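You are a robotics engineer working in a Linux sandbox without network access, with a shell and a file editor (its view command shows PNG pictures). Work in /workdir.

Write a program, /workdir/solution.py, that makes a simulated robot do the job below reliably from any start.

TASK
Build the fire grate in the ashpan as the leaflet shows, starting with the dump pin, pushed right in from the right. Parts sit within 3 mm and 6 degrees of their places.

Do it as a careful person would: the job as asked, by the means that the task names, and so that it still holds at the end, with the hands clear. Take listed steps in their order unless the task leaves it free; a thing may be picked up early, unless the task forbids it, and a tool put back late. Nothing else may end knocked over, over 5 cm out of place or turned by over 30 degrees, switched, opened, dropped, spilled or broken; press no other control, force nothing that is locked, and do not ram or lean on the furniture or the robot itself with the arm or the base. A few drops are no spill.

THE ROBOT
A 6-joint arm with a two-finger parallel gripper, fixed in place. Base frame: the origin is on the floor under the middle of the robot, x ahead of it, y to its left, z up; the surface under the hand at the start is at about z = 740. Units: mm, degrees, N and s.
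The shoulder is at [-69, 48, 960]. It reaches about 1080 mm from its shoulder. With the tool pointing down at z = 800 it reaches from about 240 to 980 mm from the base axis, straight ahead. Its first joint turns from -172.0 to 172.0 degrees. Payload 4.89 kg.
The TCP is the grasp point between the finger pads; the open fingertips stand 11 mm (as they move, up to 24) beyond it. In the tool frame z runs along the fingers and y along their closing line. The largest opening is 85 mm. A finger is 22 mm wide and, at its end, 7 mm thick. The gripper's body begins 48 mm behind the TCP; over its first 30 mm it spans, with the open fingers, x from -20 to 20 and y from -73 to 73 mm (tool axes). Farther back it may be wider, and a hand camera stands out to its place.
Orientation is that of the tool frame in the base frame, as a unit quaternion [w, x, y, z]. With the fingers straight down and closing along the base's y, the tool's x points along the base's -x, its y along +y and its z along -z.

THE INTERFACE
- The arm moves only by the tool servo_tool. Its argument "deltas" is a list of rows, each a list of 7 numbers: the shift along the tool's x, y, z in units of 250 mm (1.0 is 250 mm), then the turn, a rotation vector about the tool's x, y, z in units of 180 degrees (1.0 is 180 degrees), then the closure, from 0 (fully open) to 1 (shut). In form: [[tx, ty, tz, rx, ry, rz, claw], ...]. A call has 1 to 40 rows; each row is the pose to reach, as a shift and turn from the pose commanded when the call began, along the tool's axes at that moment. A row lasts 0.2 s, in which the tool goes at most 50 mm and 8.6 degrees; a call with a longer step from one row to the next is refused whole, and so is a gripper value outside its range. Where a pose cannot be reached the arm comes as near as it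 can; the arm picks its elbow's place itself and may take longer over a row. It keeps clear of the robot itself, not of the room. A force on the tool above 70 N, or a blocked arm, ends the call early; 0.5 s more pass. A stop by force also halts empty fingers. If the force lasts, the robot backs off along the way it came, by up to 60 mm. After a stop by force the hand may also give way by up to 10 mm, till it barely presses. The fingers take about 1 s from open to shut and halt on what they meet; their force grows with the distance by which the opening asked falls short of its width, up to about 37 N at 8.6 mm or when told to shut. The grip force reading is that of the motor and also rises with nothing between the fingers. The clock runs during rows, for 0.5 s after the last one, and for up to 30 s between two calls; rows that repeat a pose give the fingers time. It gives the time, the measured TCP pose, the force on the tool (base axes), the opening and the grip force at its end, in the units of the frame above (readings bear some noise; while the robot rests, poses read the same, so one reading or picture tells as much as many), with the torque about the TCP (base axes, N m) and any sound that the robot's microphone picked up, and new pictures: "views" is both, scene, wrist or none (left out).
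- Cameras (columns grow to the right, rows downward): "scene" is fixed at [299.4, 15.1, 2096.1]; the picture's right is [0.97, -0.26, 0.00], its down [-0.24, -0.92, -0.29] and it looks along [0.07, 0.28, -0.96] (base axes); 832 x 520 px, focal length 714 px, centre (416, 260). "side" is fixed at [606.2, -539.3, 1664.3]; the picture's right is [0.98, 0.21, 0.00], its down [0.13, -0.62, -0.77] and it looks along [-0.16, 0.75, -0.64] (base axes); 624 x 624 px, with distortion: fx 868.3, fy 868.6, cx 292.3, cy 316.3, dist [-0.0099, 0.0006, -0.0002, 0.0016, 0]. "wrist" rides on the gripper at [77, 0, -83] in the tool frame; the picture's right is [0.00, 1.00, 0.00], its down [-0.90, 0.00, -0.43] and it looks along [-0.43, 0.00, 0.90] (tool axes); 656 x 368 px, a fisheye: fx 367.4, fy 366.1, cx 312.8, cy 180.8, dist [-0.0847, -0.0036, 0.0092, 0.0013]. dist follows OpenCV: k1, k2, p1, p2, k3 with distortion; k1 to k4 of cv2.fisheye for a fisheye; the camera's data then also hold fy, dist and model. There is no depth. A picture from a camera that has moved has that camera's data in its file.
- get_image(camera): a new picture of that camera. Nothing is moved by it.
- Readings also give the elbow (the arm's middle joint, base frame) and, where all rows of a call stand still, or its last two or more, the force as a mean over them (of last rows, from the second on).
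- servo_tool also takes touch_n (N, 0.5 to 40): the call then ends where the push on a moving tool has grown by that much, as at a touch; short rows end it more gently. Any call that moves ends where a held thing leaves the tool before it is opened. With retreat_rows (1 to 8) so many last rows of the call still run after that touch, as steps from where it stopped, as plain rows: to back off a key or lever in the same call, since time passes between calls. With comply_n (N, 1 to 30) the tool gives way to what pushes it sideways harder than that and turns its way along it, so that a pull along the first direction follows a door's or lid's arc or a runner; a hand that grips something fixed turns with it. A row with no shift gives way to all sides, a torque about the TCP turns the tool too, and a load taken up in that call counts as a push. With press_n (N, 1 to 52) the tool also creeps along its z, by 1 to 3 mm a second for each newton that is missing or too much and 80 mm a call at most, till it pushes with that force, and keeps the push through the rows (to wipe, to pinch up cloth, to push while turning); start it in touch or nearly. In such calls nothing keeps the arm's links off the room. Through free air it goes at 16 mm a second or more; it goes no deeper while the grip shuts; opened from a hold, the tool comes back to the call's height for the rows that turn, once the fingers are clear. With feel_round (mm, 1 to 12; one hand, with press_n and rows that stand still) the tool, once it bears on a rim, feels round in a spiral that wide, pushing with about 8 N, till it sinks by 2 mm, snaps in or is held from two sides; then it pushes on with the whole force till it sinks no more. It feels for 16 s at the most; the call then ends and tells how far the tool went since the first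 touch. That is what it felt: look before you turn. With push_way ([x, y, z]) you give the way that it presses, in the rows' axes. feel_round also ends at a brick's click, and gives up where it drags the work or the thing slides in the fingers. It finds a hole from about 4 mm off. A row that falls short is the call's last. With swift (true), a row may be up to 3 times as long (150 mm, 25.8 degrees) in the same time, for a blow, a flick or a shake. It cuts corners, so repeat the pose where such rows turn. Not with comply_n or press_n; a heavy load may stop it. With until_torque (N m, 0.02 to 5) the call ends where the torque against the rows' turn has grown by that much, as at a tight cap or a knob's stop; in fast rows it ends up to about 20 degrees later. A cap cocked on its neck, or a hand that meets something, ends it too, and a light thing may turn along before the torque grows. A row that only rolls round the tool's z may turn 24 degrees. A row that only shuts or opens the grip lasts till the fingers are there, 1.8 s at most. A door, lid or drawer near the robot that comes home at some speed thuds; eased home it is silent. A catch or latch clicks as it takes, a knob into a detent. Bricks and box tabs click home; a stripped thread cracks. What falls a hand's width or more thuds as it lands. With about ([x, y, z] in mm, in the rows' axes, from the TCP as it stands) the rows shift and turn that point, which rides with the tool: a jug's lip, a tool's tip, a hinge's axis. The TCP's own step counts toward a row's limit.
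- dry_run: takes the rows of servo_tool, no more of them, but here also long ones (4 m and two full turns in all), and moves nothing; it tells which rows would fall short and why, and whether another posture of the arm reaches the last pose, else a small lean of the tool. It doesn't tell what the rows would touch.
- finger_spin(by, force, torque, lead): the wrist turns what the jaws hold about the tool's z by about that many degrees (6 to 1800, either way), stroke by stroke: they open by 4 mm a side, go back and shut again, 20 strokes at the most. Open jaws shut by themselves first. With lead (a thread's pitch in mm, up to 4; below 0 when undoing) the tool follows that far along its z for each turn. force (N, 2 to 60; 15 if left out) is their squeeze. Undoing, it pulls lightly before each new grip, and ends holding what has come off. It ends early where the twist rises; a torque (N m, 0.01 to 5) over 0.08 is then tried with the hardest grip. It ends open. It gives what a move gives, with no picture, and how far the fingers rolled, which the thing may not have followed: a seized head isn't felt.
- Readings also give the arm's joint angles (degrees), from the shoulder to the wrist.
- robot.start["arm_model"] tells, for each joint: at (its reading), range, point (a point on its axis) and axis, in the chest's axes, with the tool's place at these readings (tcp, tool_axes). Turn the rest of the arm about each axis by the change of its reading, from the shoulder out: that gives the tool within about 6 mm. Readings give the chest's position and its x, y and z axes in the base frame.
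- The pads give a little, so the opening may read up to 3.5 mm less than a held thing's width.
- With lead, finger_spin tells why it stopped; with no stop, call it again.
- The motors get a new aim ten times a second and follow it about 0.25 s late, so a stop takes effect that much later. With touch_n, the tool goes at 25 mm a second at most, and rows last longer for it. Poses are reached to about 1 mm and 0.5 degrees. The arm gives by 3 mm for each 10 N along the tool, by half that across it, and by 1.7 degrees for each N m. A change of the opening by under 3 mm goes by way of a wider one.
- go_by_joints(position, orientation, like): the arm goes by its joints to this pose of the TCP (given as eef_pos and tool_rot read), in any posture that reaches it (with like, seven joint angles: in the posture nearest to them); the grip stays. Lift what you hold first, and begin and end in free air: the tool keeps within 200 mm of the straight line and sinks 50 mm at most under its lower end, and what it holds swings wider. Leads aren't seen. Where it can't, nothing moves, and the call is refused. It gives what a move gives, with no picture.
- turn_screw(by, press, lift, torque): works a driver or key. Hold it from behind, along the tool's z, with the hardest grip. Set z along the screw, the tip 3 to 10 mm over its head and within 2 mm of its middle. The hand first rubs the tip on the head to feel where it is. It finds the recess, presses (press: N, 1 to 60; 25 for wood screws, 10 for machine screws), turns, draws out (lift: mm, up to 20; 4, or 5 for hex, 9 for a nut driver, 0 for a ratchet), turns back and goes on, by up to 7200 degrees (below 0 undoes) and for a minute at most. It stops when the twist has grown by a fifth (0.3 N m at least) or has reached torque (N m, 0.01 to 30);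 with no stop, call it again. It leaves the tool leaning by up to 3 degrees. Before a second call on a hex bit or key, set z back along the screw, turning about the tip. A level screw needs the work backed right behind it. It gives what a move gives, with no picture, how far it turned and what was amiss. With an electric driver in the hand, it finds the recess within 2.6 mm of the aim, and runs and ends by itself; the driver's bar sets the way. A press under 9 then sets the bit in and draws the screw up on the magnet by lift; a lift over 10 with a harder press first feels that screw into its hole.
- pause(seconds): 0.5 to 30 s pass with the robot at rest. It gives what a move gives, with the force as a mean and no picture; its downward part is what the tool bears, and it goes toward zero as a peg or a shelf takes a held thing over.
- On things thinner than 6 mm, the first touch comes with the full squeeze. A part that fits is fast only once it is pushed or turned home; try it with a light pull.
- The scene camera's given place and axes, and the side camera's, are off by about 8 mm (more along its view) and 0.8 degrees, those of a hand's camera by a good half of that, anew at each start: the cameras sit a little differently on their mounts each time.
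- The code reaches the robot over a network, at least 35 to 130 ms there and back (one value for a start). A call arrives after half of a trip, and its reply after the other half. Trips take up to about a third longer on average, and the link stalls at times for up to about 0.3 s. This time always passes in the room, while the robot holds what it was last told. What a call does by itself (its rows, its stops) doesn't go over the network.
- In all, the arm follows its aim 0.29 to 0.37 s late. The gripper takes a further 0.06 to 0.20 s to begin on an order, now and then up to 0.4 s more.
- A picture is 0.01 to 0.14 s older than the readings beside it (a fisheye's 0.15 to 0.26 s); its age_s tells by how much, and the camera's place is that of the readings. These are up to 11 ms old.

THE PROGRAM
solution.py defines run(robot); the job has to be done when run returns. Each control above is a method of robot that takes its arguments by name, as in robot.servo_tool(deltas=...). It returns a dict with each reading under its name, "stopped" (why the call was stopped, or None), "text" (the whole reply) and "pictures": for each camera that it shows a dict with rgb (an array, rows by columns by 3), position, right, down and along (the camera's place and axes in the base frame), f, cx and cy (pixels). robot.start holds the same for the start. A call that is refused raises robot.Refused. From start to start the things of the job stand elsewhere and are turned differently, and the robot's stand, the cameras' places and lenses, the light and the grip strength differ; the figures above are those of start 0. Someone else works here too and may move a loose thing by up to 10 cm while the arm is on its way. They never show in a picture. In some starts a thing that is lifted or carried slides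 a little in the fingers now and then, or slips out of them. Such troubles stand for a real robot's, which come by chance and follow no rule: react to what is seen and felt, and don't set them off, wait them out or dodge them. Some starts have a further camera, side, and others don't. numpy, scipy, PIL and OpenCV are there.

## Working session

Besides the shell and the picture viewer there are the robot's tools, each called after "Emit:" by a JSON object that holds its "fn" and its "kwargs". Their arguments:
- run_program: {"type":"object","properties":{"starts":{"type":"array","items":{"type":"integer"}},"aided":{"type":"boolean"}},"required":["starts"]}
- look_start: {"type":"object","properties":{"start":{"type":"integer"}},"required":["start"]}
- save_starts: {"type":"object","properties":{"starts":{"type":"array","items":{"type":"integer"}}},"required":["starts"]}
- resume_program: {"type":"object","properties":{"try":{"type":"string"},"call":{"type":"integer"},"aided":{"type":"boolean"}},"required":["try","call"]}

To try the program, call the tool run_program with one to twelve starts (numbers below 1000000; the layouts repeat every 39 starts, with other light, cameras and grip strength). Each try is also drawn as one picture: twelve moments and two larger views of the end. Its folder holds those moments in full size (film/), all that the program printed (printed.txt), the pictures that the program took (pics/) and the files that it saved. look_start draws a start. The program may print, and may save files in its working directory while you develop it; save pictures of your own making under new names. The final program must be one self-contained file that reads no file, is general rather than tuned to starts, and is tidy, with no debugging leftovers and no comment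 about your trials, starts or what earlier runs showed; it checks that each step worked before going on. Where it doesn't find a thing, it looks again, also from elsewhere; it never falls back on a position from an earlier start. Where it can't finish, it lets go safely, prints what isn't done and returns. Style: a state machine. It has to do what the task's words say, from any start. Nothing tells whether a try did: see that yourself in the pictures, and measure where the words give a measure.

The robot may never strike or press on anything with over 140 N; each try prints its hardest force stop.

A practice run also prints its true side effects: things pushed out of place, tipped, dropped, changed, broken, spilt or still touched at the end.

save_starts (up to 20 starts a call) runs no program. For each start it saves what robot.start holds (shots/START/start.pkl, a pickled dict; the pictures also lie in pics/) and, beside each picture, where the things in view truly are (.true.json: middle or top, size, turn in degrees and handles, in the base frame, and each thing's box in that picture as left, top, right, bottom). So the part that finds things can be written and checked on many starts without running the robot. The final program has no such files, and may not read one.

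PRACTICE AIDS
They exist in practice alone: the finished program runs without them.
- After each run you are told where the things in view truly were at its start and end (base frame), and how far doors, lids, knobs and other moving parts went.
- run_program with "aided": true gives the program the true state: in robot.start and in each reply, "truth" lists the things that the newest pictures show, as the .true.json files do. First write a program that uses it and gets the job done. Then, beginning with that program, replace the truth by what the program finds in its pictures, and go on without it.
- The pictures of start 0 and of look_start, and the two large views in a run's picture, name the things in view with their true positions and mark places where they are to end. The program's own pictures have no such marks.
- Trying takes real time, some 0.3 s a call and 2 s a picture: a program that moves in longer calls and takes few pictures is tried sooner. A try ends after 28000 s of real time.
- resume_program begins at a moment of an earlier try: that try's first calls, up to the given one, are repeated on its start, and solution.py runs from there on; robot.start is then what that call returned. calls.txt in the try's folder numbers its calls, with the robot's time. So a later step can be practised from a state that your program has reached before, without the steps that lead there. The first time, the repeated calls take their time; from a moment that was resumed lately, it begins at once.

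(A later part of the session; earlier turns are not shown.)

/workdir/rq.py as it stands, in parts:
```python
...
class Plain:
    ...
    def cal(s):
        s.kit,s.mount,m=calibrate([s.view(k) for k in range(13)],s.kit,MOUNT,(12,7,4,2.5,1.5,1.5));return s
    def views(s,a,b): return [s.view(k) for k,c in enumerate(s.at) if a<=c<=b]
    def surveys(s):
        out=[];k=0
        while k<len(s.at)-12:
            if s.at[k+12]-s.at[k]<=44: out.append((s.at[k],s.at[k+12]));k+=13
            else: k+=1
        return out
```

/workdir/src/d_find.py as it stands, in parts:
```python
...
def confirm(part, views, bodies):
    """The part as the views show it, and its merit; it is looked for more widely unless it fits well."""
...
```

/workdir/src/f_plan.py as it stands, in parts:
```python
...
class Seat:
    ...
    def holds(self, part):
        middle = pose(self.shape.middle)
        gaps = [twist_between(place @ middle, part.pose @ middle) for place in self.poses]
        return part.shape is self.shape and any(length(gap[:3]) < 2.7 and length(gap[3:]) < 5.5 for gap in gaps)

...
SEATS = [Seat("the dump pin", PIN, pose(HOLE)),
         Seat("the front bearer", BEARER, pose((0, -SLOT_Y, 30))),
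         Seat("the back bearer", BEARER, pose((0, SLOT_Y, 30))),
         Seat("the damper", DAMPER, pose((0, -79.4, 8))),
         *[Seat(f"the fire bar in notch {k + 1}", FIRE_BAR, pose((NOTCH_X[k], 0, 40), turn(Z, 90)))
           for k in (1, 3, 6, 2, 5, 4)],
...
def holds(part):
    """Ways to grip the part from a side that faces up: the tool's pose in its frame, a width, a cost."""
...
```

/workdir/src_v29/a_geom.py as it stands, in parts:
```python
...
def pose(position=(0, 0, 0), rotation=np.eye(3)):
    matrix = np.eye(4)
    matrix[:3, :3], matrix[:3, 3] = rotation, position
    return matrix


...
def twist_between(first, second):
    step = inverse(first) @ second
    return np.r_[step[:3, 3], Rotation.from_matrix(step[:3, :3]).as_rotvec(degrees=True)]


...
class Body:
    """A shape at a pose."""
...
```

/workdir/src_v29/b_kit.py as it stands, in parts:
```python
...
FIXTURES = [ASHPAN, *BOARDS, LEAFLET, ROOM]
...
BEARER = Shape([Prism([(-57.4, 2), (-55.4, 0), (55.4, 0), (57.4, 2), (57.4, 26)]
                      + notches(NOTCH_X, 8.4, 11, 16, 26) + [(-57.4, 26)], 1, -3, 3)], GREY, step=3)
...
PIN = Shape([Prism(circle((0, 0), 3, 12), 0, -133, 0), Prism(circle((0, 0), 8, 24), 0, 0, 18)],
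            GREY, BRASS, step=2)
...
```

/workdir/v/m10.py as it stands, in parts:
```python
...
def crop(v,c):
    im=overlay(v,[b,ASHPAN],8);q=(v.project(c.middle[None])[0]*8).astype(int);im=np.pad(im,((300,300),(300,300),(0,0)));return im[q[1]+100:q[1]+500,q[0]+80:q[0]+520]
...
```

```bash
cd /workdir && sed -n 1,420p solution.py
```

```text
"""Builds the fire grate in its ashpan, in the order of the leaflet.

The work is planned in the kit's frame: the origin lies on the table under the middle of the
ashpan, x points to its right, y to its back and z up. Units are mm, degrees and N.
"""
import itertools
from collections import Counter
from contextlib import suppress
from dataclasses import dataclass, field, replace
from enum import Enum, auto
from functools import cached_property, lru_cache

import cv2
import numpy as np
from scipy.spatial.transform import Rotation

# ---------------------------------------------------------------------------------- geometry

X, Y, Z = np.eye(3)


def turn(axis, degrees):
    return Rotation.from_rotvec(np.asarray(axis, float) * degrees, degrees=True).as_matrix()


def pose(position=(0, 0, 0), rotation=np.eye(3)):
    matrix = np.eye(4)
    matrix[:3, :3], matrix[:3, 3] = rotation, position
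    return matrix


def inverse(matrix):
    return pose(-matrix[:3, :3].T @ matrix[:3, 3], matrix[:3, :3].T)


def apply(matrix, points):
    return np.asarray(points, float) @ matrix[:3, :3].T + matrix[:3, 3]


def shifted(matrix, shift):
    return pose(shift) @ matrix


def twisted(matrix, twist):
    """The pose after a shift and a rotation vector, both along its own axes."""
    return matrix @ pose(twist[:3], Rotation.from_rotvec(twist[3:], degrees=True).as_matrix())


def twist_between(first, second):
    step = inverse(first) @ second
    return np.r_[step[:3, 3], Rotation.from_matrix(step[:3, :3]).as_rotvec(degrees=True)]


def length(vectors):
    return np.sqrt(dot(vectors, vectors))


def unit(vectors):
    return vectors / np.maximum(length(vectors), 1e-9)[..., None]


def dot(first, second):
    return np.einsum("...i,...i", first, second)


def heading(vector):
    return np.degrees(np.arctan2(vector[1], vector[0]))


def wrapped(degrees):
    return (degrees + 180.0) % 360.0 - 180.0


class Prism:
    """A polygon drawn out along one axis; its corners are given in the other two axes."""

    def __init__(self, corners, axis, low, high):
        corners = np.array(corners, float)
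        following = np.roll(corners, -1, 0)
        if np.sum(corners[:, 0] * following[:, 1] - corners[:, 1] * following[:, 0]) < 0:
            corners = corners[::-1]
        self.corners, self.sides = corners, np.roll(corners, -1, 0) - corners
        self.axis, self.plane = axis, [k for k in range(3) if k != axis]
        self.low = self.lift(corners.min(0), min(low, high))
        self.high = self.lift(corners.max(0), max(low, high))
        self.middle = (self.low + self.high) / 2
        self.is_box = len(corners) == 4 and not self.sides.prod(1).any()

    def lift(self, flat, height):
        points = np.empty(np.shape(flat)[:-1] + (3,))
        points[..., self.plane], points[..., self.axis] = flat, height
        return points

    def encloses(self, flat):
        offset = flat[:, None] - self.corners
        spans = (offset[..., 1] < 0) != (offset[..., 1] < self.sides[:, 1])
        side = offset[..., 0] * self.sides[:, 1] - offset[..., 1] * self.sides[:, 0]
        return (spans & (side * self.sides[:, 1] < 0)).sum(1) % 2 == 1

    def distance(self, points):
        """Signed distance of points; beyond 15 mm it is that of the bounding box."""
        beyond = abs(np.asfortranarray(points) - self.middle) - (self.high - self.middle)
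        result = length(np.maximum(beyond, 0)) + np.minimum(beyond.max(1), 0)
        near = result < 15
        if not self.is_box and near.any():
            flat = points[near][:, self.plane]
            offset = flat[:, None] - self.corners
            share = np.clip(dot(offset, self.sides) / dot(self.sides, self.sides), 0, 1)
            across = length(offset - share[..., None] * self.sides).min(1)
            both = np.c_[np.where(self.encloses(flat), -across, across), beyond[near, self.axis]]
            result[near] = length(np.maximum(both, 0)) + np.minimum(both.max(1), 0)
        return result

    def entry(self, origin, rays):
        """The multiple of each ray at which it enters the prism, or infinity."""
        rays = np.asfortranarray(rays)
        first, second = (self.low - origin) / rays, (self.high - origin) / rays
        start = np.maximum(np.minimum(first, second).max(1), 0)
        end = np.maximum(first, second).min(1)
        result = np.where(start < end, start, np.inf)
        hit = start < end
        if not self.is_box and hit.any():
            start, end, flat = start[hit], end[hit], rays[hit][:, self.plane]
            offset = self.corners - origin[self.plane]
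            cross = flat[:, :1] * self.sides[:, 1] - flat[:, 1:] * self.sides[:, 0] + 1e-12
            at = (offset[:, 0] * self.sides[:, 1] - offset[:, 1] * self.sides[:, 0]) / cross
            share = (offset[:, 0] * flat[:, 1:] - offset[:, 1] * flat[:, :1]) / cross
            valid = (share >= 0) & (share <= 1) & (at >= start[:, None]) & (at <= end[:, None])
            inside = self.encloses(origin[self.plane] + flat * (start[:, None] + 1e-6))
            result[hit] = np.where(inside, start, np.where(valid, at, np.inf).min(1))
        return result

    def edges(self, step):
        """Rows of point, tangent and the normals of the two faces that meet there."""
        along = np.eye(3)[self.axis]
        low, high = self.low[self.axis], self.high[self.axis]
        tangents = self.lift(unit(self.sides), 0)
        normals = self.lift(unit(self.sides)[:, ::-1] * (1, -1), 0)
        rows = []
        for k, corner in enumerate(self.corners):
            for share in spread(length(self.sides[k]), step):
                flat = corner + share * self.sides[k]
                rows.append((self.lift(flat, low), tangents[k], normals[k], -along))
                rows.append((self.lift(flat, high), tangents[k], normals[k], along))
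            for share in spread(high - low, step):
                point = self.lift(corner, low + share * (high - low))
                rows.append((point, along, normals[k - 1], normals[k]))
        return np.array(rows)

    def skin(self, step):
        """Points on the surface, no farther apart than about the step."""
        low, high = self.low[self.axis], self.high[self.axis]
        rim = np.array([corner + share * side for corner, side in zip(self.corners, self.sides)
                        for share in np.arange(0, 1, step / max(length(side), step))])
        grid = lattice(self.low[self.plane], self.high[self.plane], step)
        caps = grid[self.encloses(grid)]
        heights = np.linspace(low, high, int(np.ceil((high - low) / step)) + 1)
        return np.vstack([self.lift(rim, height) for height in heights]
                         + [self.lift(caps, low), self.lift(caps, high)])


def spread(span, step):
    """Evenly spaced shares of a span, none if it is too short to be seen."""
    count = max(round(span / step), 1) if span > 2 else 0
    return (np.arange(count) + 0.5) / max(count, 1)


def lattice(low, high, step):
    axes = [a + (b - a) * spread(max(b - a, 3), step) for a, b in zip(low, high)]
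    return np.stack(np.meshgrid(*axes), -1).reshape(-1, len(axes))


def box(xs, ys, zs):
    return Prism([(xs[0], ys[0]), (xs[1], ys[0]), (xs[1], ys[1]), (xs[0], ys[1])], 2, *zs)


def circle(centre, radius, count=16):
    angles = 2 * np.pi * np.arange(count) / count
    return np.c_[np.cos(angles), np.sin(angles)] * radius + centre


def mirrored(half):
    return list(half) + [(-u, v) for u, v in reversed(half) if u]


class Shape:
    """A union of prisms; those after the first may have a trim colour, and holes add their rims."""

    def __init__(self, prisms, colour=None, trim=None, holes=(), step=4.0):
        self.prisms, self.colour, self.trim, self.holes, self.step = prisms, colour, trim, holes, step
        self.low = np.min([prism.low for prism in prisms], 0)
        self.high = np.max([prism.high for prism in prisms], 0)
        self.bounds, self.middle = box(*zip(self.low, self.high)), (self.low + self.high) / 2

    def distance(self, points):
        result = self.bounds.distance(points)
        near = result < 15
        if near.any():
            points = np.asfortranarray(points[near])
            result[near] = np.min([prism.distance(points) for prism in self.prisms], 0)
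        return result

    def entry(self, origin, rays):
        rays = rays + 1e-9
        result = self.bounds.entry(origin, rays)
        hit = np.isfinite(result)
        if hit.any():
            result[hit] = np.min([prism.entry(origin, rays[hit]) for prism in self.prisms], 0)
        return result

    @cached_property
    def skin(self):
        return np.vstack([prism.skin(max(self.step, min(prism.high - prism.low) / 5)) for prism in self.prisms])

    @cached_property
    def trunk(self):
        """The shape without its trim."""
        return Shape(self.prisms[:1])

    @cached_property
    def cores(self):
        """Each colour of the shape, with some points well inside a piece of that colour."""
        cores = {}
        for colour, prism in zip([self.colour] + [self.trim] * bool(self.trim), self.prisms):
            points = lattice(prism.low, prism.high, 1.5)
            depth = prism.distance(points)
            points = points[depth < 0.6 * depth.min()]
            cores[colour] = points[np.linspace(0, len(points) - 1, 53).astype(int)]
        return cores

    @cached_property
    def edges(self):
        """Rows of point, tangent and two face normals, without the seams, and their colours."""
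        rows = []
        for prism in self.prisms:
            edges = prism.edges(self.step)
            point, _, first, second = edges.transpose(1, 0, 2)
            a, b, c = (np.zeros(len(edges), bool) for _ in range(3))
            for other in self.prisms:
                if other is not prism:
                    a |= other.distance(point + 0.2 * (first - second)) < 0
                    b |= other.distance(point + 0.2 * (second - first)) < 0
                    c |= other.distance(point + 0.2 * (first + second)) < 0
            edges[a & c, 2] *= -1
            edges[b & c, 3] *= -1
            rows.append(edges[~(a | b | c) | (c & (a != b))])
        for centre, normal, radius in self.holes:
            for u, v in circle((0, 0), 1, 12):
                outward = u * np.roll(normal, 1) + v * np.roll(normal, 2)
                rows.append([(centre + radius * outward, np.cross(normal, outward), normal, -outward)])
        colours = np.full(sum(map(len, rows)), self.trim or self.colour)
        colours[:len(rows[0])] = self.colour
        return np.vstack(rows), colours


@dataclass(eq=False)
class Body:
    """A shape at a pose."""
    shape: Shape
    pose: np.ndarray = field(default_factory=pose)

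    def distance(self, points):
        return self.shape.distance(apply(inverse(self.pose), points))

    def entry(self, origin, rays):
        return self.shape.entry(apply(inverse(self.pose), origin), rays @ self.pose[:3, :3])

    @property
    def skin(self):
        return apply(self.pose, self.shape.skin)

    @property
    def middle(self):
        return apply(self.pose, self.shape.middle)


# ----------------------------------------------------------------------------------- the kit

# The tint of each colour is log(red / green) and log(blue / green), less those of the table.
# Brown counts as red.
GREEN, WOOD, GREY, BRASS, RED = range(5)
TINTS = np.float32([(0, 0), (0.42, -0.16), (0.18, 0.15), (0.38, -0.45), (0.58, -0.15)])

RIM = 58.0
SLOT_Y = 45.0
HOLE = np.array([63.3, -SLOT_Y, 27.0])
NOTCH_X = 12.4 * (np.arange(8) - 3.5)
RACK_X, RACK_Y, RAIL_TOP = np.arange(-340.0, -129.0, 30.0), -35.0, 23.0


def notches(places, width, mouth, floor, top):
    """The corners of a top edge with chamfered notches, from right to left."""
    half = [(mouth / 2, top), (width / 2, top - 3), (width / 2, floor)]
    return [(place + u, v) for place in sorted(places, reverse=True) for u, v in mirrored(half)]


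def ashpan_shape():
    side = ([(-77.5, 8), (77.5, 8), (77.5, RIM)] + notches([SLOT_Y], 6.7, 11, 30, RIM)
            + notches([-SLOT_Y], 6.7, 11, 18, RIM) + [(-77.5, RIM)])
    prisms = [box((-52, 52), (-71.5, 71.5), (8, 11)), box((-52, 52), (71.5, 77.5), (8, RIM)),
              box((-52, 52), (-77.5, -71.5), (8, 17)), box((-52, 52), (-77.5, -71.5), (41.5, RIM))]
    for k in (-1, 1):
        prisms += [Prism(side, 0, k * 52, k * 58),
                   box((k * 27.2, k * 52), (-77.5, -71.5), (17, 41.5)),
                   box((k * 58, k * 62), (-57, -33), (10.4, 56)),
                   box((k * 58, k * 71), (38.2, 62), (11, 57.6)),
                   Prism(circle((k * 64, 50), 2.9, 12), 2, 57.6, 70),
                   box((k * 29, k * 42), (-84.6, -81.4), (8, 49.3)),
                   box((k * 35.6, k * 42), (-81.4, -77.5), (8, 49.3))]
    return Shape(prisms, GREY)


def wooden_shapes():
    rail = ([(-355, 6), (-115, 6), (-115, RAIL_TOP)] + notches(RACK_X, 8.4, 11, 16, RAIL_TOP)
            + [(-355, RAIL_TOP)])
    post = [(-117, 5), (-93, 5), (-93, 22)] + notches([-105], 8, 13, 15, 22) + [(-117, 22)]
    lugs = [box((x - 5, x + 5), (y + k * slot / 2, y + k * (slot / 2 + 5)), (5.8, 16))
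            for x in (159, 211) for y, slot in ((30, 7), (75, 7), (120, 4)) for k in (-1, 1)]
    return [Shape([box((-76, 76), (-94, 86), (0, 7.8))], WOOD),
            Shape([box((-357, -113), (-95, 25), (0, 5.8)), Prism(rail, 1, -83, -77),
                   Prism(rail, 1, 7, 13)], WOOD),
            Shape([box((135, 235), (13, 137), (0, 5.8)), *lugs], WOOD),
            Shape([box((112, 228), (-119, -91), (0, 4.8)), Prism(post, 0, 119, 125),
                   Prism(post, 0, 215, 221)], WOOD)]


ASHPAN = Body(ashpan_shape())
BOARDS = [Body(shape) for shape in wooden_shapes()]
LEAFLET = Body(Shape([Prism([(-103, 0), (103, 0), (103, 272), (60, 272)], 0, -216, 216)]), pose((0, 282, 0)))
TABLE = Body(Shape([box((-580, 900), (-408, 385), (-50, 0))]))
# The walls, and the larger things of the kit next to this one.
ROOM = Body(Shape([box((-900, -590), (-900, 900), (0, 900)), box((-900, 900), (395, 900), (0, 900)),
                   box((415, 900), (170, 395), (0, 280)), box((420, 900), (-110, 170), (0, 90))]))
FIXTURES = [ASHPAN, *BOARDS, LEAFLET, ROOM]

# Every part has its length along x and its thickness along y, and stands on z = 0.
BELLY = [(30, 0), (40, 6), (64.5, 6), (70, 11.5)]
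FIRE_BAR = Shape([Prism(mirrored(BELLY + [(70, 28)]), 1, -3.5, 3.5)], GREY, step=3)
SIDE_BAR = Shape([Prism(mirrored(BELLY + [(70, 28), (61.5, 37)]), 1, -3.5, 3.5)], RED, step=3)
BEARER = Shape([Prism([(-57.4, 2), (-55.4, 0), (55.4, 0), (57.4, 2), (57.4, 26)]
                      + notches(NOTCH_X, 8.4, 11, 16, 26) + [(-57.4, 26)], 1, -3, 3)], GREY, step=3)
DAMPER = Shape([Prism(mirrored([(32.5, 0), (34.8, 2.5), (34.8, 47), (12, 47), (12, 66)]), 1, -1.5, 1.5),
                Prism(circle((0, 55), 7), 1, -12.5, -6.5), Prism(circle((0, 55), 3), 1, -6.5, -1.5)],
               RED, BRASS, step=3)
ARCH = Shape([Prism(mirrored([(0, 39.2), (15, 38.3), (30, 35.3), (44, 30), (48.5, 26.6), (51.6, 22),
                              (51.6, 1.6), (71, 1.6), (71, 0), (50, 0), (50, 21.5), (47.3, 25.5),
                              (43.2, 28.6), (29.6, 33.8), (14.8, 36.7), (0, 37.6)]), 1, -17, 17)],
             GREY, holes=[((x, 0, 1.6), Z, 3.4) for x in (-64, 64)], step=3)
# The pin's origin is on its axis, where the shaft meets the head; its tip lies at x = -133.
PIN = Shape([Prism(circle((0, 0), 3, 12), 0, -133, 0), Prism(circle((0, 0), 8, 24), 0, 0, 18)],
            GREY, BRASS, step=2)


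def fingertip(opening):
    """How far the fingertips stand beyond the TCP."""
    return float(np.interp(opening, (0, 17, 34, 50, 68, 85), (24, 24.1, 23.1, 20.8, 16.8, 11)))


@lru_cache(maxsize=None)
def hand_shape(opening, margin=0.0):
    """The gripper and its camera in the tool's frame; the first two prisms are the pads."""
    half, tip = opening / 2, fingertip(opening)
    pieces = [(11, half, half + 7.5, tip - 38, tip), (8, half + 7, half + 13, tip - 38, tip - 12),
              (20, half, half + 15, tip - 62, tip - 37), (15, half, half + 33, tip - 65, tip - 44),
              (20, 0, max(half + 33, 63), -105, tip - 62), (38, 0, 38, -150, -72), (50, 0, 50, -300, -150)]
    prisms = [box((-x - margin, x + margin), (k * (inner - margin), k * (outer + margin)), (back, front + margin))
              for x, inner, outer, back, front in pieces for k in (-1, 1)]
    if not margin:
        prisms += [box((55, 102), (-22, 22), (-122, -68)), box((-68, -35), (-35, 35), (-160, -90))]
    return Shape(prisms, step=5)


# ------------------------------------------------------------------------------------ vision

class View:
    """A picture, with the pose of the camera that took it and the colour class of each pixel."""

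    def __init__(self, picture, table_tint=None, opening=0.0):
        self.focal = np.array([picture["f"], picture.get("fy", picture["f"])])
        self.centre = np.array([picture["cx"], picture["cy"]])
        self.model, self.distortion = picture.get("model"), np.array(picture.get("dist", np.zeros(5)))
        self.pose = pose(picture["position"], np.c_[picture["right"], picture["down"], picture["along"]])
        self.tool, self.hand, self.opening = None, [], opening
        rgb = np.asarray(picture["rgb"], np.float32)
        self.image = cv2.GaussianBlur(rgb, (0, 0), 0.6)
        smooth = cv2.GaussianBlur(rgb, (0, 0), 0.8) + 6
        chroma = np.log(smooth[..., [0, 2]] / smooth[..., [1]])
        if table_tint is None:
            green = chroma[(chroma[..., 0] < -0.04) & (chroma[..., 1] < 0) & (chroma.sum(2) < -0.17)]
            table_tint = np.median(green, 0) if len(green) else np.float32((-0.16, -0.2))
        self.table_tint = table_tint
        chroma = np.minimum(chroma - table_tint, np.float32((0.8, 1)))
        gaps = np.array([length(chroma - tint) ** 2 for tint in TINTS])
        odds = np.exp((gaps.min(0) - gaps) / 0.008)
        self.shares = odds / odds.sum(0)

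    def place(self, tool, mount):
        """Sets a wrist view's pose from that of the tool in the kit's frame."""
        self.pose = tool @ mount
        self.hand = [Body(hand_shape(round(self.opening), 1.0), tool)]

    def project(self, points):
        x, y, z = np.moveaxis(apply(inverse(self.pose), points), -1, 0)
        if self.model == "fisheye":
            radius = np.maximum(np.hypot(x, y), 1e-9)
            angle = np.minimum(np.arctan2(radius, z), 1.4)
            scale = angle * np.polyval([*self.distortion[::-1], 1], angle ** 2) / radius
        else:
            z = np.maximum(z, 1.0)
            scale = (1 + self.distortion[0] * np.minimum((x * x + y * y) / z ** 2, 1)) / z
        return (np.stack([x * scale, y * scale], -1) * self.focal + self.centre).astype(np.float32)

    def shows(self, points, blockers=(), border=4):
        """Which of the points lie in the picture with nothing in front of them."""
        pixels, size = self.project(points), np.array(self.image.shape[1::-1])
        seen = ((pixels > border) & (pixels < size - border)).all(1)
        rays = points - self.pose[:3, 3]
        seen &= unit(rays) @ self.pose[:3, 2] > 0.5
        for blocker in [*self.hand, *blockers]:
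            seen[seen] = (blocker.entry(self.pose[:3, 3], rays[seen]) - 1) * length(rays[seen]) > -1.0
```

```bash
cd /workdir && ls runs | tail -14 && python3 - <<'EOF'
import glob
from PIL import Image, ImageDraw
ims=[]
for s in range(222,234):
    d=glob.glob(f'runs/034*start{s}')[0]
    f=sorted(glob.glob(d+'/pics/*_wrist.png'),key=lambda p:int(p.split('/')[-1].split('_')[0]))
    im=Image.open(f[-2]).convert('RGB').crop((130,30,530,330)); ImageDraw.Draw(im).text((4,4),str(s),fill=(255,255,0)); ims.append(im)
M=Image.new('RGB',(1600,900))
for i,im in enumerate(ims): M.paste(im,((i%4)*400,(i//4)*300))
M.save('m.png')
EOF
for s in 223 226 227; do echo == $s; cat runs/034*start$s/printed.txt; done; cat rq.py
```

```text
033_start46
033_start98
034_start222
034_start223
034_start224
034_start225
034_start226
034_start227
034_start228
034_start229
034_start230
034_start231
034_start232
034_start233
== 223
GRASP: the part is caught, or has slipped out
CARRY: the part has slipped out
SURVEY: the arm fell short
CARRY: the part has slipped out
CARRY: the part has slipped out
INSERT: the part does not go into its seat
== 226
VERIFY: a part has left its place
== 227
CHECK: the fire bar in notch 3 is not in its place
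"""views of a tidy (untraced) try"""
from rp import *
def desc(b): return '%s%s'%(b.middle.round(1),Rotation.from_matrix(b.pose[:3,:3]).as_euler('xyz',degrees=True).round().astype(int))
def pd(p): return '%s%s'%(p[:3,3].round(1),Rotation.from_matrix(p[:3,:3]).as_euler('xyz',degrees=True).round().astype(int))
class Plain:
    def __init__(s,name):
        s.dir=sorted(glob.glob(f'/workdir/runs/*{name}'))[-1];s.start=int(name.split('start')[1]);s.kit=true_kit(s.start);s.mount=MOUNT
        s.files=sorted(glob.glob(s.dir+'/pics/*_wrist.png'),key=lambda f:int(os.path.basename(f).split('_')[0]))[1:]
        s.calls=[l.split() for l in open(s.dir+'/calls.txt')]
        g=[int(c[0]) for c in s.calls if c[3]=='get_image'];s.at=g[len(g)-len(s.files):];s.tint=None
        s.tint=s.view(0).table_tint
    def view(s,k):
        f=s.files[k];c=json.load(open(f[:-3]+'json'));c=c.get('camera',c) if isinstance(c.get('camera'),dict) else c
        v=View(dict(c,rgb=np.array(Image.open(f).convert('RGB'))),s.tint,85.0);v.tool=v.pose@inverse(MOUNT);v.place(inverse(s.kit)@v.tool,s.mount);v.call=s.at[k];return v
    def cal(s):
        s.kit,s.mount,m=calibrate([s.view(k) for k in range(13)],s.kit,MOUNT,(12,7,4,2.5,1.5,1.5));return s
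    def views(s,a,b): return [s.view(k) for k,c in enumerate(s.at) if a<=c<=b]
    def surveys(s):
        out=[];k=0
        while k<len(s.at)-12:
            if s.at[k+12]-s.at[k]<=44: out.append((s.at[k],s.at[k+12]));k+=13
            else: k+=1
        return out
```

View /workdir/m.png

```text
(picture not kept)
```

```bash
cd /workdir && sed -n '/^class State/,$p' solution.py | head -c 29000
```

```text
class State(Enum):
    FIND_KIT = auto()
    SURVEY = auto()
    CHOOSE = auto()
    LOCATE = auto()
    NUDGE = auto()
    GRASP = auto()
    CARRY = auto()
    INSERT = auto()
    SET_DOWN = auto()
    CHECK = auto()
    VERIFY = auto()
    RECOVER = auto()
    FINISH = auto()
    DONE = auto()


class Job:
    """The state machine; each state is a method of the same name that gives the next state."""

    def __init__(self, robot):
        self.robot, self.arm = robot, Arm(robot)
        self.calibrated, self.setbacks, self.surveys, self.transfers = False, 0, 0, 0
        self.loose, self.seated, self.missed = [], {}, []
        self.part = self.seat = self.transfer = self.held = None
        self.parking = False

    def run(self):
        state = State.FIND_KIT
        while state is not State.DONE:
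            try:
                state = getattr(self, state.name.lower())()
            except Exception as trouble:
                self.setbacks += 1
                print(f"{state.name}: {trouble}")
                state = State.RECOVER if self.setbacks < SETBACKS else State.FINISH

    # What is known of the table.

    def others(self, part=None):
        return FIXTURES + [body for body in self.loose + list(self.seated.values()) if body is not part]

    def overhead(self, tool, held=None):
        """The tool, raised or lowered to where the hand and a part that it holds pass over everything."""
        top = max([70] + [body.skin[:, 2].max() for body in self.others(held and held.part) if body.shape.colour])
        lowest = Body(hand_shape(40), tool).skin[:, 2].min()
        if held:
            lowest = min(lowest, apply(tool @ inverse(held.grip), held.part.shape.skin)[:, 2].min() - SLIDE)
        return shifted(tool, Z * (top + 12 - lowest))

    def way(self, start, target, held=None):
        """The way up from the start, across in front of the leaflet, and down to the target."""
        height, limit = max(self.overhead(end, held)[2, 3] for end in (start, target)), 70 if held else 150
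        high = [shifted(end, Z * (height - end[2, 3])) for end in (start, target)]
        front = [shifted(end, Y * min(limit - end[1, 3], 0)) for end in high]
        poses = [start, high[0], *front, high[1], target]
        return [end for last, end in zip(poses, poses[1:-1])
                if min(length(twist_between(end, other)) for other in (last, target)) > 1] + [target]

    def travel(self, target, held=None):
        self.arm.move(*self.way(self.arm.aim, target, held))

    def observe(self, eye, target, azimuths):
        """A view from the eye, or from as near to it as the arm can go."""
        base = apply(inverse(self.arm.kit), self.arm.chest[:3, 3])
        for pull, swing in itertools.product(range(0, 200, 30), (0, 20, -20)):
            place = eye + pull * unit((base - eye) * (1, 1, 0))
            goals = [self.arm.viewpoint(place, target, azimuth + swing) for azimuth in azimuths]
            for goal in sorted(goals, key=self.arm.effort):
                if hand_gap(goal, 85, [LEAFLET, ROOM]) > 20 and self.arm.reaches(*self.way(self.arm.aim, goal)):
                    self.arm.aim_fingers(85)
                    self.travel(goal)
                    return [self.arm.look()]
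        return []

    def views_of(self, part):
        """Views of the part from both sides."""
        azimuth = heading(part.pose[:, 0])
        sides = [part.middle + 205 * Z + k * turn(Z, azimuth) @ (0, 75, 0) for k in (-1, 1)]
        views = []
        for eye in sorted(sides, key=lambda eye: length(eye - self.arm.aim[:3, 3])):
            views += self.observe(np.minimum(eye, (900, 170, 900)), part.middle, (azimuth, azimuth + 180))
        return views

    def views_of_pan(self):
        return [view for eye, target, azimuth in SURVEY if target[2] for view in self.observe(eye, target, [azimuth])]

    def plan(self, part, seat, ask=True):
        """The best transfer of the part that the arm can do, or None."""
        best = None
        for transfer in transfers(part, seat, self.others(part), self.missed):
            if best and transfer.cost > best[1].cost + 3:
                break
            place, lifted = transfer.place @ transfer.grip, shifted(transfer.pick, transfer.way_out)
            ends = [*self.way(self.arm.aim, transfer.approach), transfer.pick,
                    *([place] if transfer.dragged else self.way(lifted, place, transfer)), *transfer.sequel]
            joints = self.arm.solve(transfer.pick)
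            effort = self.arm.effort(transfer.pick) + 2 * self.arm.effort(place, joints) + 10 * transfer.cost
            if effort < (best[0] if best else np.inf) and self.arm.reaches(*ends, ask=ask):
                best = effort, transfer

    # The states.

    def find_kit(self):
        """Finds the kit with the fixed cameras, then more closely with the wrist's."""
        for swing in (0, 25, -50, 75):
            if swing:
                turned = pose(rotation=turn(Z, swing)) @ self.arm.aim
                self.arm.move(shifted(turned, Z * max(1100 - turned[2, 3], 0)))
            for camera in self.robot.start["pictures"]:
                view = View(self.robot.get_image(camera=camera)["pictures"][camera])
                kit, score = find_kit(view, TABLE_HEIGHT * Z, 1300, 7, np.arange(-180, 180, 4))
                if score > 0.5:
                    self.arm.kit = kit
                    return State.SURVEY
        print("The kit was not found.")
        return State.FINISH

    def calibrate(self, views):
        """Fits the kit and the camera's mount, beginning at several places round the first guess."""
        guesses = [self.arm.kit @ pose((x, y, 0)) for x, y in itertools.product((0, -20, 20), repeat=2)]
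        fits = [calibrate(views, guess, MOUNT, (20, 12, 7, 4, 2.5, 1.5)) for guess in guesses]
        kit, mount, merit = calibrate(views, *max(fits, key=lambda entry: entry[2])[:2], (2.5, 1.5, 1.5))
        if merit < 0.5:
            raise Setback("the ashpan and the boards do not fit the pictures")
        self.arm.kit, self.arm.mount, self.calibrated = kit, mount, True

    def survey(self):
        """Looks over the whole table and finds all parts, loose or seated."""
        self.surveys += 1
        nudge = turn(Z, 137 * self.surveys) @ (25, 0, 0) * (self.surveys > 1)
        views = [view for eye, target, azimuth in SURVEY for view in self.observe(eye + nudge, target, [azimuth])]
        if not self.calibrated:
            self.calibrate(views)
        place, score = find_leaflet(views)
        LEAFLET.pose = place if score > 0.6 else LEAFLET.pose
        empty = [seat for seat in SEATS if seat not in self.seated]
        parts = find_parts(views, empty, self.loose + stored_parts(), FIXTURES + list(self.seated.values()))
        self.loose = [unrolled(part) for part in parts]
        for part in parts:
            self.settles(part)
        return State.CHOOSE

    def settles(self, part):
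        """Whether the part is in a seat that was empty; if so, it counts as seated from now on."""
        for seat in SEATS:
            if seat not in self.seated and seat.holds(part):
                self.loose.remove(part)
                self.seated[seat] = Body(seat.shape, seat.pose)
                return True
        return False

    def choose(self):
        """Takes the next step of the leaflet, but first clears away what lies in its way."""
        seat = next((seat for seat in SEATS if seat not in self.seated), None)
        if seat is None:
            return State.VERIFY
        self.transfers += 1
        if self.transfers > TRANSFERS:
            return State.FINISH
        parts = [part for part in self.loose if part.shape is seat.shape]
        if not parts:
            raise Setback(f"no part was found for {seat.name}")
        obstacles = seat.obstacles(self.loose)
        if len(obstacles) == 1 and obstacles[0] in parts:
            parts, obstacles = obstacles, []
        if not obstacles and seat.shape in HEELS and not any(upper_side(part)[2] > 0 for part in parts):
            parts = [min(parts, key=lambda part: length(part.middle - CRADLE))]
            obstacles = [part for part in self.loose if part not in parts and PINCH_ROOM.distance(part.skin).min() < 0]
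        self.seat = None if obstacles else seat
        parts = sorted(obstacles or parts, key=lambda part: awkwardness(part, self.others(part), self.missed))
        feasible = (part for part in parts if self.plan(part, self.seat, ask=False))
        self.part = next(feasible, parts[self.setbacks % len(parts)])
        return State.LOCATE

    def locate(self):
        """Looks closely at the chosen part and plans its transfer."""
        views = (self.views_of_pan() if on_pan(self.part) else []) + self.views_of(self.part)
        seen, merit = refine(self.part, views, self.others(self.part))
        if merit < LIKELY:
            raise Setback("the part is no longer where it was")
        self.part.pose = unrolled(seen).pose
        if self.settles(self.part):
            return State.CHOOSE
        self.transfer = self.plan(self.part, self.seat)
        return State.GRASP if self.transfer else State.NUDGE

    def nudge(self):
        """Pushes a part that cannot be gripped into another pose; where it resists, the fingers rise."""
        arm = self.arm
        for start, way in nudges(self.part, self.others(self.part), self.missed):
            above = shifted(start, 20 * Z)
            if arm.reaches(*self.way(arm.aim, above), start, shifted(start, NUDGE * way)):
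                self.missed.append(start[:3, 3])
                arm.aim_fingers(0)
                self.travel(above)
                arm.feel(-23 * Z, 3, step=1.0)
                for _ in range(5):
                    if not arm.feel(way * (NUDGE - way @ (arm.aim - start)[:3, 3]), 4, step=1.0):
                        break
                    arm.move(shifted(arm.aim, 2 * Z))
                arm.move(shifted(arm.aim, 15 * Z), step=15)
                break
        raise Setback("the part could not be gripped as it lay")

    def grasp(self):
        arm, transfer = self.arm, self.transfer
        self.missed.append(transfer.pick[:3, 3])
        arm.aim_fingers(transfer.opening)
        self.travel(transfer.approach)
        arm.settle(transfer.approach)
        if arm.feel(transfer.pick[:3, 3] - arm.aim[:3, 3], 6) and length(arm.tool[:3, 3] - transfer.pick[:3, 3]) > 2:
            if not on_pan(self.part) or self.part.middle[2] < 45:
                raise Setback("the fingers met something")
            arm.move(transfer.approach, step=15)
            return State.NUDGE
        arm.settle(transfer.pick)
        error = twist_between(transfer.pick, arm.tool)
        arm.set_fingers(0)
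        self.held = self.transfer = replace(transfer, grip=twisted(transfer.grip, error * (1, 0, 1, 0, 1, 0)))
        self.feel_grip()
        for shift in (transfer.way_out, 25 * Z * (not transfer.dragged)):
            if shift.any() and arm.feel(shift, 15):
                self.held = None
                raise Setback("the part is caught, or has slipped out")
        self.missed.pop()
        return State.SET_DOWN if transfer.dragged else State.CARRY

    def carry(self):
        """Brings the part over its goal."""
        held = self.held
        self.travel(self.overhead(held.place @ held.grip, held), held)
        self.feel_grip()
        return State.INSERT if held.seat else State.SET_DOWN

    def feel_grip(self):
        if not max(self.held.width - 4, 0.6) < self.arm.opening < self.held.width + 2:
            self.held = None
            raise Setback("the fingers do not hold the part")

    def held_pose(self):
        return self.arm.tool @ inverse(self.held.grip)

    def insert(self):
        self.part.pose = self.held.goal
        if self.part.shape is PIN:
            self.thread_pin()
            self.push_pin()
        else:
            self.lower_into_seat()
        return State.CHECK

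    def lower_into_seat(self):
        """Lowers the part; where it is held up, it is lifted and tried a little to one side."""
        arm, held = self.arm, self.held
        clear, entered, safe = ENTRIES[self.part.shape]
        for along, across in ((0, 0), (0, 1.2), (0, -1.2), (1.6, 0), (-1.6, 0), (0, 2.4), (0, -2.4)):
            goal = held.goal @ pose((along, across, 0))
            blocked = {BEARER: self.tilt_in, DAMPER: self.lean_in}.get(self.part.shape, self.sink_in)(goal)
            if not blocked and held.drop < entered:
                self.lower(held.drop or -1.5, 12)
            self.feel_grip()
            height = self.held_pose()[2, 3] - held.goal[2, 3]
            if height < max(safe, held.drop + 1.5):
                return self.let_go()
            arm.move(shifted(arm.aim, Z * (clear + SLIDE - height)), step=15)
        raise Setback("the part does not go into its seat")

    def hover(self, place):
        """Brings the held part exactly to a pose in free air."""
        self.arm.move(place @ self.held.grip, step=20)
        self.arm.settle(place @ self.held.grip)

    def lower(self, height, force, step=3.0):
        """Lowers the held part to a height above its goal; tells whether it was held up."""
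        now = (self.arm.aim @ inverse(self.held.grip))[2, 3] - self.held.goal[2, 3]
        return self.arm.feel(Z * (height - now), force, step)

    # The three ways to start a part into its seat; each tells whether it was held up.

    def sink_in(self, goal):
        clear, entered, _ = ENTRIES[self.part.shape]
        self.hover(shifted(goal, (clear + SLIDE) * Z))
        return self.lower(max(entered, self.held.drop), 12)

    def lean_in(self, goal):
        """Sets the damper on its guides, then lays it against the wall, where it stands over their slot."""
        clear, entered, _ = ENTRIES[DAMPER]
        self.hover(shifted(goal, (0, -3.2, clear + SLIDE)))
        self.lower(entered + 3, 4, step=1.5)
        self.arm.move(shifted(self.arm.aim, 3 * Z))
        self.arm.feel(4.5 * Y, 3, step=0.7)
        return self.lower(entered - 2, 12)

    def tilt_in(self, goal):
        """Sets one end of a bearer into its slot, against the slot's end, and then lowers the other."""
        arm, (clear, entered, _) = self.arm, ENTRIES[BEARER]

        def tilt(end, degrees):
            corner = np.array([end * BEARER.high[0], 0, 5])
            return pose(corner, turn(Y, end * degrees)) @ pose(-corner)

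        def above(end):
            return goal @ pose((-2.5 * end, 0, clear + SLIDE)) @ tilt(end, 10)

        end = min((1, -1), key=lambda end: arm.effort(above(end) @ self.held.grip))
        self.hover(above(end))
        if arm.feel(-Z * (clear + SLIDE - entered), 12):
            return True
        arm.feel(4.5 * end * goal[:3, 0], 4, step=0.7)
        slide = np.clip((inverse(goal) @ arm.aim @ inverse(self.held.grip) @ tilt(end, -10))[0, 3], -3, 3)
        level = goal @ pose((slide - 0.4 * end, 0, entered))
        arm.move(*[level @ tilt(end, degrees) @ self.held.grip for degrees in (7, 4, 2, 0)])
        return False

    def thread_pin(self):
        """Feels for the hole in the right wall, then swings the pin's tip to feel for that in the left."""
        arm = self.arm
        offsets = (0, 0), (0, 0), (0, 1.5), (1.5, 0), (-1.5, 0), (0, -1.5), (0, 3), (0, 4.5)
        for count, (side, up) in enumerate(offsets):
            if count == 1:
                self.level_pin()
            before = shifted(self.held.place, (-3, side, up))
            self.hover(before)
            if not arm.feel(-22 * X, 6):
                break
            arm.move(shifted(arm.aim, 8 * X), step=15)
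            self.feel_grip()
        else:
            raise Setback("the pin does not find the first hole")
        for pitch, yaw in ((0, 0), (0.9, 0), (-0.9, 0), (0, 0.9), (0, -0.9), (1.8, 0), (-1.8, 0)):
            if pitch or yaw:
                swing = pose(HOLE, turn(Y, pitch) @ turn(Z, yaw)) @ pose(-HOLE)
                arm.move(swing @ shifted(before, X * (22 - PIN_RUN)) @ self.held.grip, step=15)
            arm.feel(X * (HOLE[0] + 4 - self.held_pose()[0, 3]), 10)
            self.feel_grip()
            if self.held_pose()[0, 3] < HOLE[0] + 7:
                return self.let_go()
        raise Setback("the pin does not find the second hole")

    def level_pin(self):
        """Rests the pin's tip on the wall's cap, which lifts it if it has sagged in the fingers."""
        resting = shifted(self.held.place, (-15, 0, 32))
        self.hover(shifted(resting, (22, 0, 22)))
        self.hover(shifted(resting, 22 * Z))
        self.arm.feel(-22 * Z, 6)
        self.hover(shifted(resting, (15, 0, 4)))

    def push_pin(self):
        """Pushes the pin's head home with the shut fingers."""
        arm = self.arm
        behind = pose(HOLE + (18 + 11 + 16, 0, fingertip(0) - 6), upright(180))
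        arm.aim_fingers(0)
        self.travel(behind)
        arm.feel(-19 * X, 10)
        arm.move(shifted(arm.aim, 8 * X), shifted(arm.aim, 8 * X + 50 * Z), step=20)

    def set_down(self):
        held = self.held
        self.hover(shifted(held.goal, (4 + SLIDE * (not held.dragged)) * Z))
        self.arm.feel(-(10 + SLIDE) * Z, 6)
        self.feel_grip()
        self.let_go()
        return State.CHOOSE if abs(held.goal[2, 1:3]).max() > 0.99 else State.SURVEY

    def let_go(self):
        """Opens as far as is needed and draws the fingers back."""
        held = self.held
        self.arm.set_fingers(held.width + held.release)
        self.part.pose, self.held, self.parking = held.goal, None, False
        self.arm.move(self.arm.aim @ pose(-(24 + held.release) * Z), step=15)

    def check(self):
        """Looks whether the part has stayed in its seat."""
        seen, merit = confirm(self.part, self.views_of(self.part), self.others(self.part))
        self.part.pose = unrolled(seen).pose
        if merit < LIKELY or not self.settles(self.part):
            raise Setback(f"{self.seat.name} is not in its place")
        return State.CHOOSE

    def verify(self):
        """Looks over the finished grate once more; the bars show that the pin and the bearers bear them."""
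        views = self.views_of_pan()
        for seat, part in list(self.seated.items()):
            seen, merit = (part, 1) if part.shape in (PIN, BEARER) else confirm(part, views, self.others(part))
            if merit < 0.3 or not seat.holds(seen):
                del self.seated[seat]
                self.loose.append(seen)
        if len(self.seated) < len(SEATS):
            raise Setback("a part has left its place")
        return State.FINISH

    def recover(self):
        """Backs away; a part still in the fingers is put down on the table. Then it looks anew."""
        arm, held = self.arm, self.held
        if held and arm.opening > max(held.width - 4, 0.6) and not self.parking:
            self.parking = True
            arm.feel(X * max(held.place[0, 3] - self.held_pose()[0, 3], 0) if held.seat is SEATS[0] else 30 * Z, 20)
            for self.held in parkings(replace(held, seat=None, dragged=False), self.others(self.part)):
                if arm.reaches(*self.way(arm.aim, self.held.goal @ held.grip, held)):
                    return State.CARRY
        self.withdraw()
        return State.SURVEY

    def withdraw(self):
        arm = self.arm
        arm.set_fingers(min(arm.opening + 8, 85))
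        self.held, self.parking = None, False
        with suppress(Setback):
            arm.move(arm.aim @ pose(-30 * Z), step=15)
            arm.move(self.way(arm.aim, arm.aim)[0])

    def finish(self):
        with suppress(Exception):
            self.withdraw()
        for seat in SEATS:
            if seat not in self.seated:
                print(f"Not done: {seat.name} is not in its place.")
        return State.DONE


def run(robot):
    Job(robot).run()
```

```bash
cd /workdir && cat > t_226.py <<'EOF'
from rq import *
p=Plain('034_start226').cal()
print(p.surveys(), len(p.files), p.at[-30:])
p=Plain('034_start227').cal()
print(p.surveys(), len(p.files), p.at)
EOF
time python3 t_226.py; grep -n "^SURVEY" -A12 solution.py; grep -n "^def confirm" -A32 solution.py; grep -n "def holds" -A14 solution.py
```

```text
[(4, 40), (386, 426)] 86 [336, 341, 345, 360, 363, 366, 370, 386, 389, 393, 396, 399, 402, 408, 411, 414, 417, 420, 423, 426, 429, 432, 435, 438, 441, 444, 448, 451, 454, 457]
[(4, 40), (301, 341)] 90 [4, 7, 10, 13, 16, 19, 22, 25, 28, 31, 34, 37, 40, 43, 46, 68, 71, 74, 78, 101, 104, 107, 111, 137, 140, 143, 147, 173, 176, 179, 182, 208, 211, 214, 217, 240, 243, 246, 249, 274, 277, 280, 283, 301, 304, 311, 314, 317, 320, 323, 326, 329, 332, 335, 338, 341, 344, 347, 351, 354, 357, 360, 364, 367, 387, 390, 393, 396, 420, 423, 426, 429, 449, 452, 456, 459, 487, 490, 494, 497, 524, 527, 530, 533, 557, 560, 564, 567, 570, 573]
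1443:SURVEY = [((-50, -200, 430), (-50, -40, 0), 270),
1444-          ((-130, 110, 230), (0, 10, 30), 140), ((-260, 110, 320), (-210, 60, 0), 180),
1445-          ((-450, 90, 320), (-420, 40, 0), 180), ((-470, -150, 320), (-440, -110, 0), 180),
1446-          ((-310, -160, 320), (-250, -120, 0), 180), ((-150, -100, 200), (0, -20, 30), 250),
1447-          ((-130, -260, 320), (-130, -190, 0), 270), ((0, -60, 230), (0, 0, 30), 270),
1448-          ((130, -260, 320), (130, -190, 0), 270), ((330, -130, 320), (270, -100, 0), 0),
1449-          ((290, 90, 320), (240, 50, 0), 0), ((130, 110, 230), (0, 10, 30), 40)]
1450-# How high above its seat each part is still clear of it, has just entered it, and can be let go.
1451-ENTRIES = {BEARER: (32, 21, 14), DAMPER: (53, 37, 20), FIRE_BAR: (18, 5, 7), SIDE_BAR: (18, 5, 7), ARCH: (17, 8, 7)}
1452-# The room that is left for a part that has slid down in the fingers.
1453-SLIDE = 8.0
1454-SETBACKS, TRANSFERS = 24, 60
1455-
703:def confirm(part, views, bodies):
704-    """The part as the views show it, and its merit; it is looked for more widely unless it fits well."""
705-    seen = Body(part.shape, part.pose)
706-    merit = examine(seen, views, bodies, (2,) * 6, (4, 2.5, 1.5))
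707-    if merit > 0.64:
708-        return seen, merit
709-    other, other_merit = refine(part, views, bodies)
710-    return (other, other_merit) if other_merit > merit + 0.1 else (seen, merit)
711-
712-
713-def hull(views, low, high):
714-    """The points of a box that no view shows against the bare table or a bare board."""
715-    points = lattice(low, high, 3.3).astype(np.float32)
716-    for view in views:
717-        bare = cv2.erode(view.shares[GREEN] + view.shares[WOOD], np.ones((3, 3)))
718-        points = points[pick(bare, view.project(points)) < 0.5]
719-    return points
720-
721-
722-def unexplained(points, colour, views, bodies):
723-    """Those of the points that have the colour in two views where no known body accounts for it."""
724-    matches = np.array([pick(view.shares[colour], view.project(points)) > 0.5 for view in views])
725-    keep = matches.sum(0) >= 2
726-    for body in bodies:
727-        keep[keep] = body.distance(points[keep]) > 2.5
728-    points, matches = points[keep].astype(float), matches[:, keep]
729-    alike = [body for body in bodies if body.shape.colour in (colour, None)]
730-    for view, match in zip(views, matches):
731-        eye = view.pose[:3, 3]
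732-        match[match] = np.isfinite(TABLE.entry(eye, points[match] - eye))
733-        for body in [*view.hand, *alike]:
734-            match[match] = np.isinf(body.entry(eye, points[match] - eye))
735-    return points[matches.sum(0) >= 2]
1159:    def holds(self, part):
1160-        middle = pose(self.shape.middle)
1161-        gaps = [twist_between(place @ middle, part.pose @ middle) for place in self.poses]
1162-        return part.shape is self.shape and any(length(gap[:3]) < 2.7 and length(gap[3:]) < 5.5 for gap in gaps)
1163-
1164-    def obstacles(self, parts):
1165-        """Those of the parts that lie where this one, or the hand that brings it, has to go."""
1166-        if self.shape is PIN:
1167-            room = Body(Shape([box((-72, 80), (-49, -41), (22, 200)), box((62, 230), (-62, -28), (16, 200))]))
1168-        else:
1169-            along, across, up = np.c_[self.shape.low + 1, self.shape.high - 1]
1170-            room = Body(Shape([box(along, across, up), box(along, across + (-3, 3), (up[1], 150))]), self.pose)
1171-        return [part for part in parts if room.distance(part.skin).min() < 0]
1172-
1173-
--
1252:def holds(part):
1253-    """Ways to grip the part from a side that faces up: the tool's pose in its frame, a width, a cost."""
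1254-    shape, rise = part.shape, part.pose[2, :3]
1255-    most = rise @ upper_side(part)
1256-    for up, offset in itertools.product([side for side in SIDES if rise @ side >= min(most, 0.42)], OFFSETS[shape]):
1257-        across, beneath = np.cross(X, up), shape.skin[abs(shape.skin[:, 0] - offset) < 11]
1258-        if not len(beneath) or np.ptp(beneath[:, 0]) < 7:
1259-            continue
1260-        top, bottom = (beneath @ up).max(), (beneath @ up).min()
1261-        askew = 0.35 * abs(offset) * (shape is not PIN or offset < 0)
1262-        leans = (0, 14, -14, 28, -28) if askew < 4 else -np.sign(offset) * np.arange(0, 41 if askew > 18 else 1, 20)
1263-        depths = DEPTHS[shape] if up[2] else (min(top - bottom - 1.2, 16), 4)
1264-        for depth, lean in itertools.product((5.5,) if shape is PIN and offset < 0 else depths, leans):
1265-            gripped = beneath[beneath @ up > top - depth] @ across
1266-            slant, width = np.sin(np.radians(lean)), np.ptp(gripped)
real	0m2.338s
user	0m2.342s
sys	0m0.170s
```

```bash
cd /workdir && cat > t_226.py <<'EOF'
from rq import *
p=Plain('034_start226').cal()
for c in p.calls:
    if 335<=int(c[0])<=390: print(' '.join(c)[:170])
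print(len(p.calls), p.calls[-1])
vs=p.views(429,470)
print([v.call for v in vs])
bodies={s:Body(s.shape,s.pose) for s in SEATS}
for rng in ((429,444),(448,470),(386,426)):
    vs=p.views(*rng); print(rng,len(vs))
    for s,b in bodies.items():
        if s.shape in (PIN,BEARER): continue
        seen,m=confirm(b,vs,FIXTURES+[o for o in bodies.values() if o is not b])
        print('  ',s.name,round(m,2),s.holds(seen),twist_between(b.pose@pose(b.shape.middle),seen.pose@pose(b.shape.middle)).round(1))
EOF
time python3 t_226.py
```

```text
335 561.4 s servo_tool
336 561.5 s get_image
337 562.1 s dry_run
338 567.1 s servo_tool
339 572.0 s servo_tool
340 573.5 s servo_tool
341 573.6 s get_image
342 573.7 s dry_run
343 579.3 s servo_tool
344 580.9 s servo_tool
345 581.0 s get_image
346 581.6 s dry_run
347 584.1 s servo_tool
348 588.3 s servo_tool
349 589.8 s servo_tool
350 592.5 s servo_tool
351 595.1 s servo_tool
352 596.4 s servo_tool
353 598.9 s servo_tool
354 600.5 s servo_tool
355 602.2 s servo_tool
356 603.6 s servo_tool
357 603.8 s dry_run
358 608.7 s servo_tool
359 610.5 s servo_tool
360 610.6 s get_image
361 610.7 s dry_run
362 613.2 s servo_tool
363 613.4 s get_image
364 613.6 s dry_run
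365 617.3 s servo_tool
366 617.4 s get_image
367 617.6 s dry_run
368 623.1 s servo_tool
369 624.4 s servo_tool
370 624.5 s get_image
371 625.0 s dry_run
372 625.2 s dry_run
373 625.3 s dry_run
374 627.2 s servo_tool
375 631.2 s servo_tool
376 632.7 s servo_tool
377 635.4 s servo_tool
378 638.0 s servo_tool
379 639.1 s servo_tool
380 641.3 s servo_tool
381 643.0 s servo_tool
382 644.3 s servo_tool
383 645.7 s servo_tool
384 645.8 s dry_run
385 648.1 s servo_tool
386 648.2 s get_image
387 648.4 s dry_run
388 650.7 s servo_tool
389 650.8 s get_image
390 651.0 s dry_run
460 ['460', '748.9', 's', 'servo_tool']
[429, 432, 435, 438, 441, 444, 448, 451, 454, 457]
(429, 444) 6
   the damper 0.57 True [ 0.5  0.1  1.3 -0.5  1.   0.3]
   the fire bar in notch 2 0.79 False [ 0.2 -1.8  0.5 -6.3  0.1  0.2]
   the fire bar in notch 4 0.82 True [-0.3  0.4 -0.5  0.8 -0.2  0.2]
   the fire bar in notch 7 0.94 True [ 0.1 -0.1  0.4 -0.2 -0.4  0.2]
   the fire bar in notch 3 0.84 True [ 0.2 -0.1 -0.4  0.1 -0.2  0. ]
   the fire bar in notch 6 0.92 True [ 0.5 -0.2 -0.2  1.  -0.1  0. ]
   the fire bar in notch 5 0.97 True [-0.1 -0.3 -0.3  0.9 -0.2 -0. ]
   the left side bar 0.85 True [ 0.3  0.3 -0.3 -0.1  0.2  0.6]
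   the right side bar 0.88 True [-0.  -0.5 -0.6 -0.  -0.  -0.1]
   the fire arch 0.62 True [0.2 0.1 0.9 0.2 0.2 0.1]
(448, 470) 4
   the damper 0.46 True [ 0.4 -0.1 -0.   0.   0.1 -0.5]
   the fire bar in notch 2 0.93 True [ 0.  -0.5  0.4  1.  -0.1  0.1]
   the fire bar in notch 4 0.76 True [-0.3 -0.1 -0.2 -0.1 -0.3  0.1]
   the fire bar in notch 7 0.76 True [-0.4 -1.   0.4 -3.2 -0.2  0.1]
   the fire bar in notch 3 0.75 True [ 0.1 -0.4 -0.3 -0.3 -0.1  0. ]
   the fire bar in notch 6 0.72 True [ 0.2 -0.5 -0.3  0.5 -0.2 -0. ]
   the fire bar in notch 5 0.72 True [-0.1 -0.7 -0.3 -0.1 -0.2  0. ]
   the left side bar 0.89 True [ 0.1  0.2  0.2  1.2 -0.2  0.4]
   the right side bar 0.9 True [-0.3 -0.4 -0.1  0.9 -0.2 -0.1]
   the fire arch 0.63 True [ 0.2  0.1  0.8  0.6 -0.6  0. ]
(386, 426) 13
   the damper 0.62 True [ 0.3  0.2 -0.   0.4  0.6 -0.5]
   the fire bar in notch 2 0.78 True [-0.2 -0.6 -1.3 -1.2  0.   0.1]
   the fire bar in notch 4 0.67 True [-0.9 -0.4 -0.1 -0.7 -0.3  0.2]
   the fire bar in notch 7 0.66 True [-0.3 -0.6 -0.1  0.  -0.2  0.1]
   the fire bar in notch 3 0.74 True [ 0.  -0.5 -0.  -0.4 -0.  -0.1]
   the fire bar in notch 6 0.67 True [ 0.3 -0.6 -0.4  0.6 -0.2 -0. ]
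   the fire bar in notch 5 0.68 True [-0.4 -1.  -0.5  0.5  0.  -0.1]
   the left side bar 0.91 True [ 0.4 -0.2  0.2  0.5 -0.2  0.4]
   the right side bar 0.85 True [-0.3 -0.5 -0.4  0.7 -0.5 -0. ]
   the fire arch 0.77 True [-0.1  0.1  1.3  0.3 -0.7  0. ]
real	0m7.559s
user	0m7.570s
sys	0m0.168s
```

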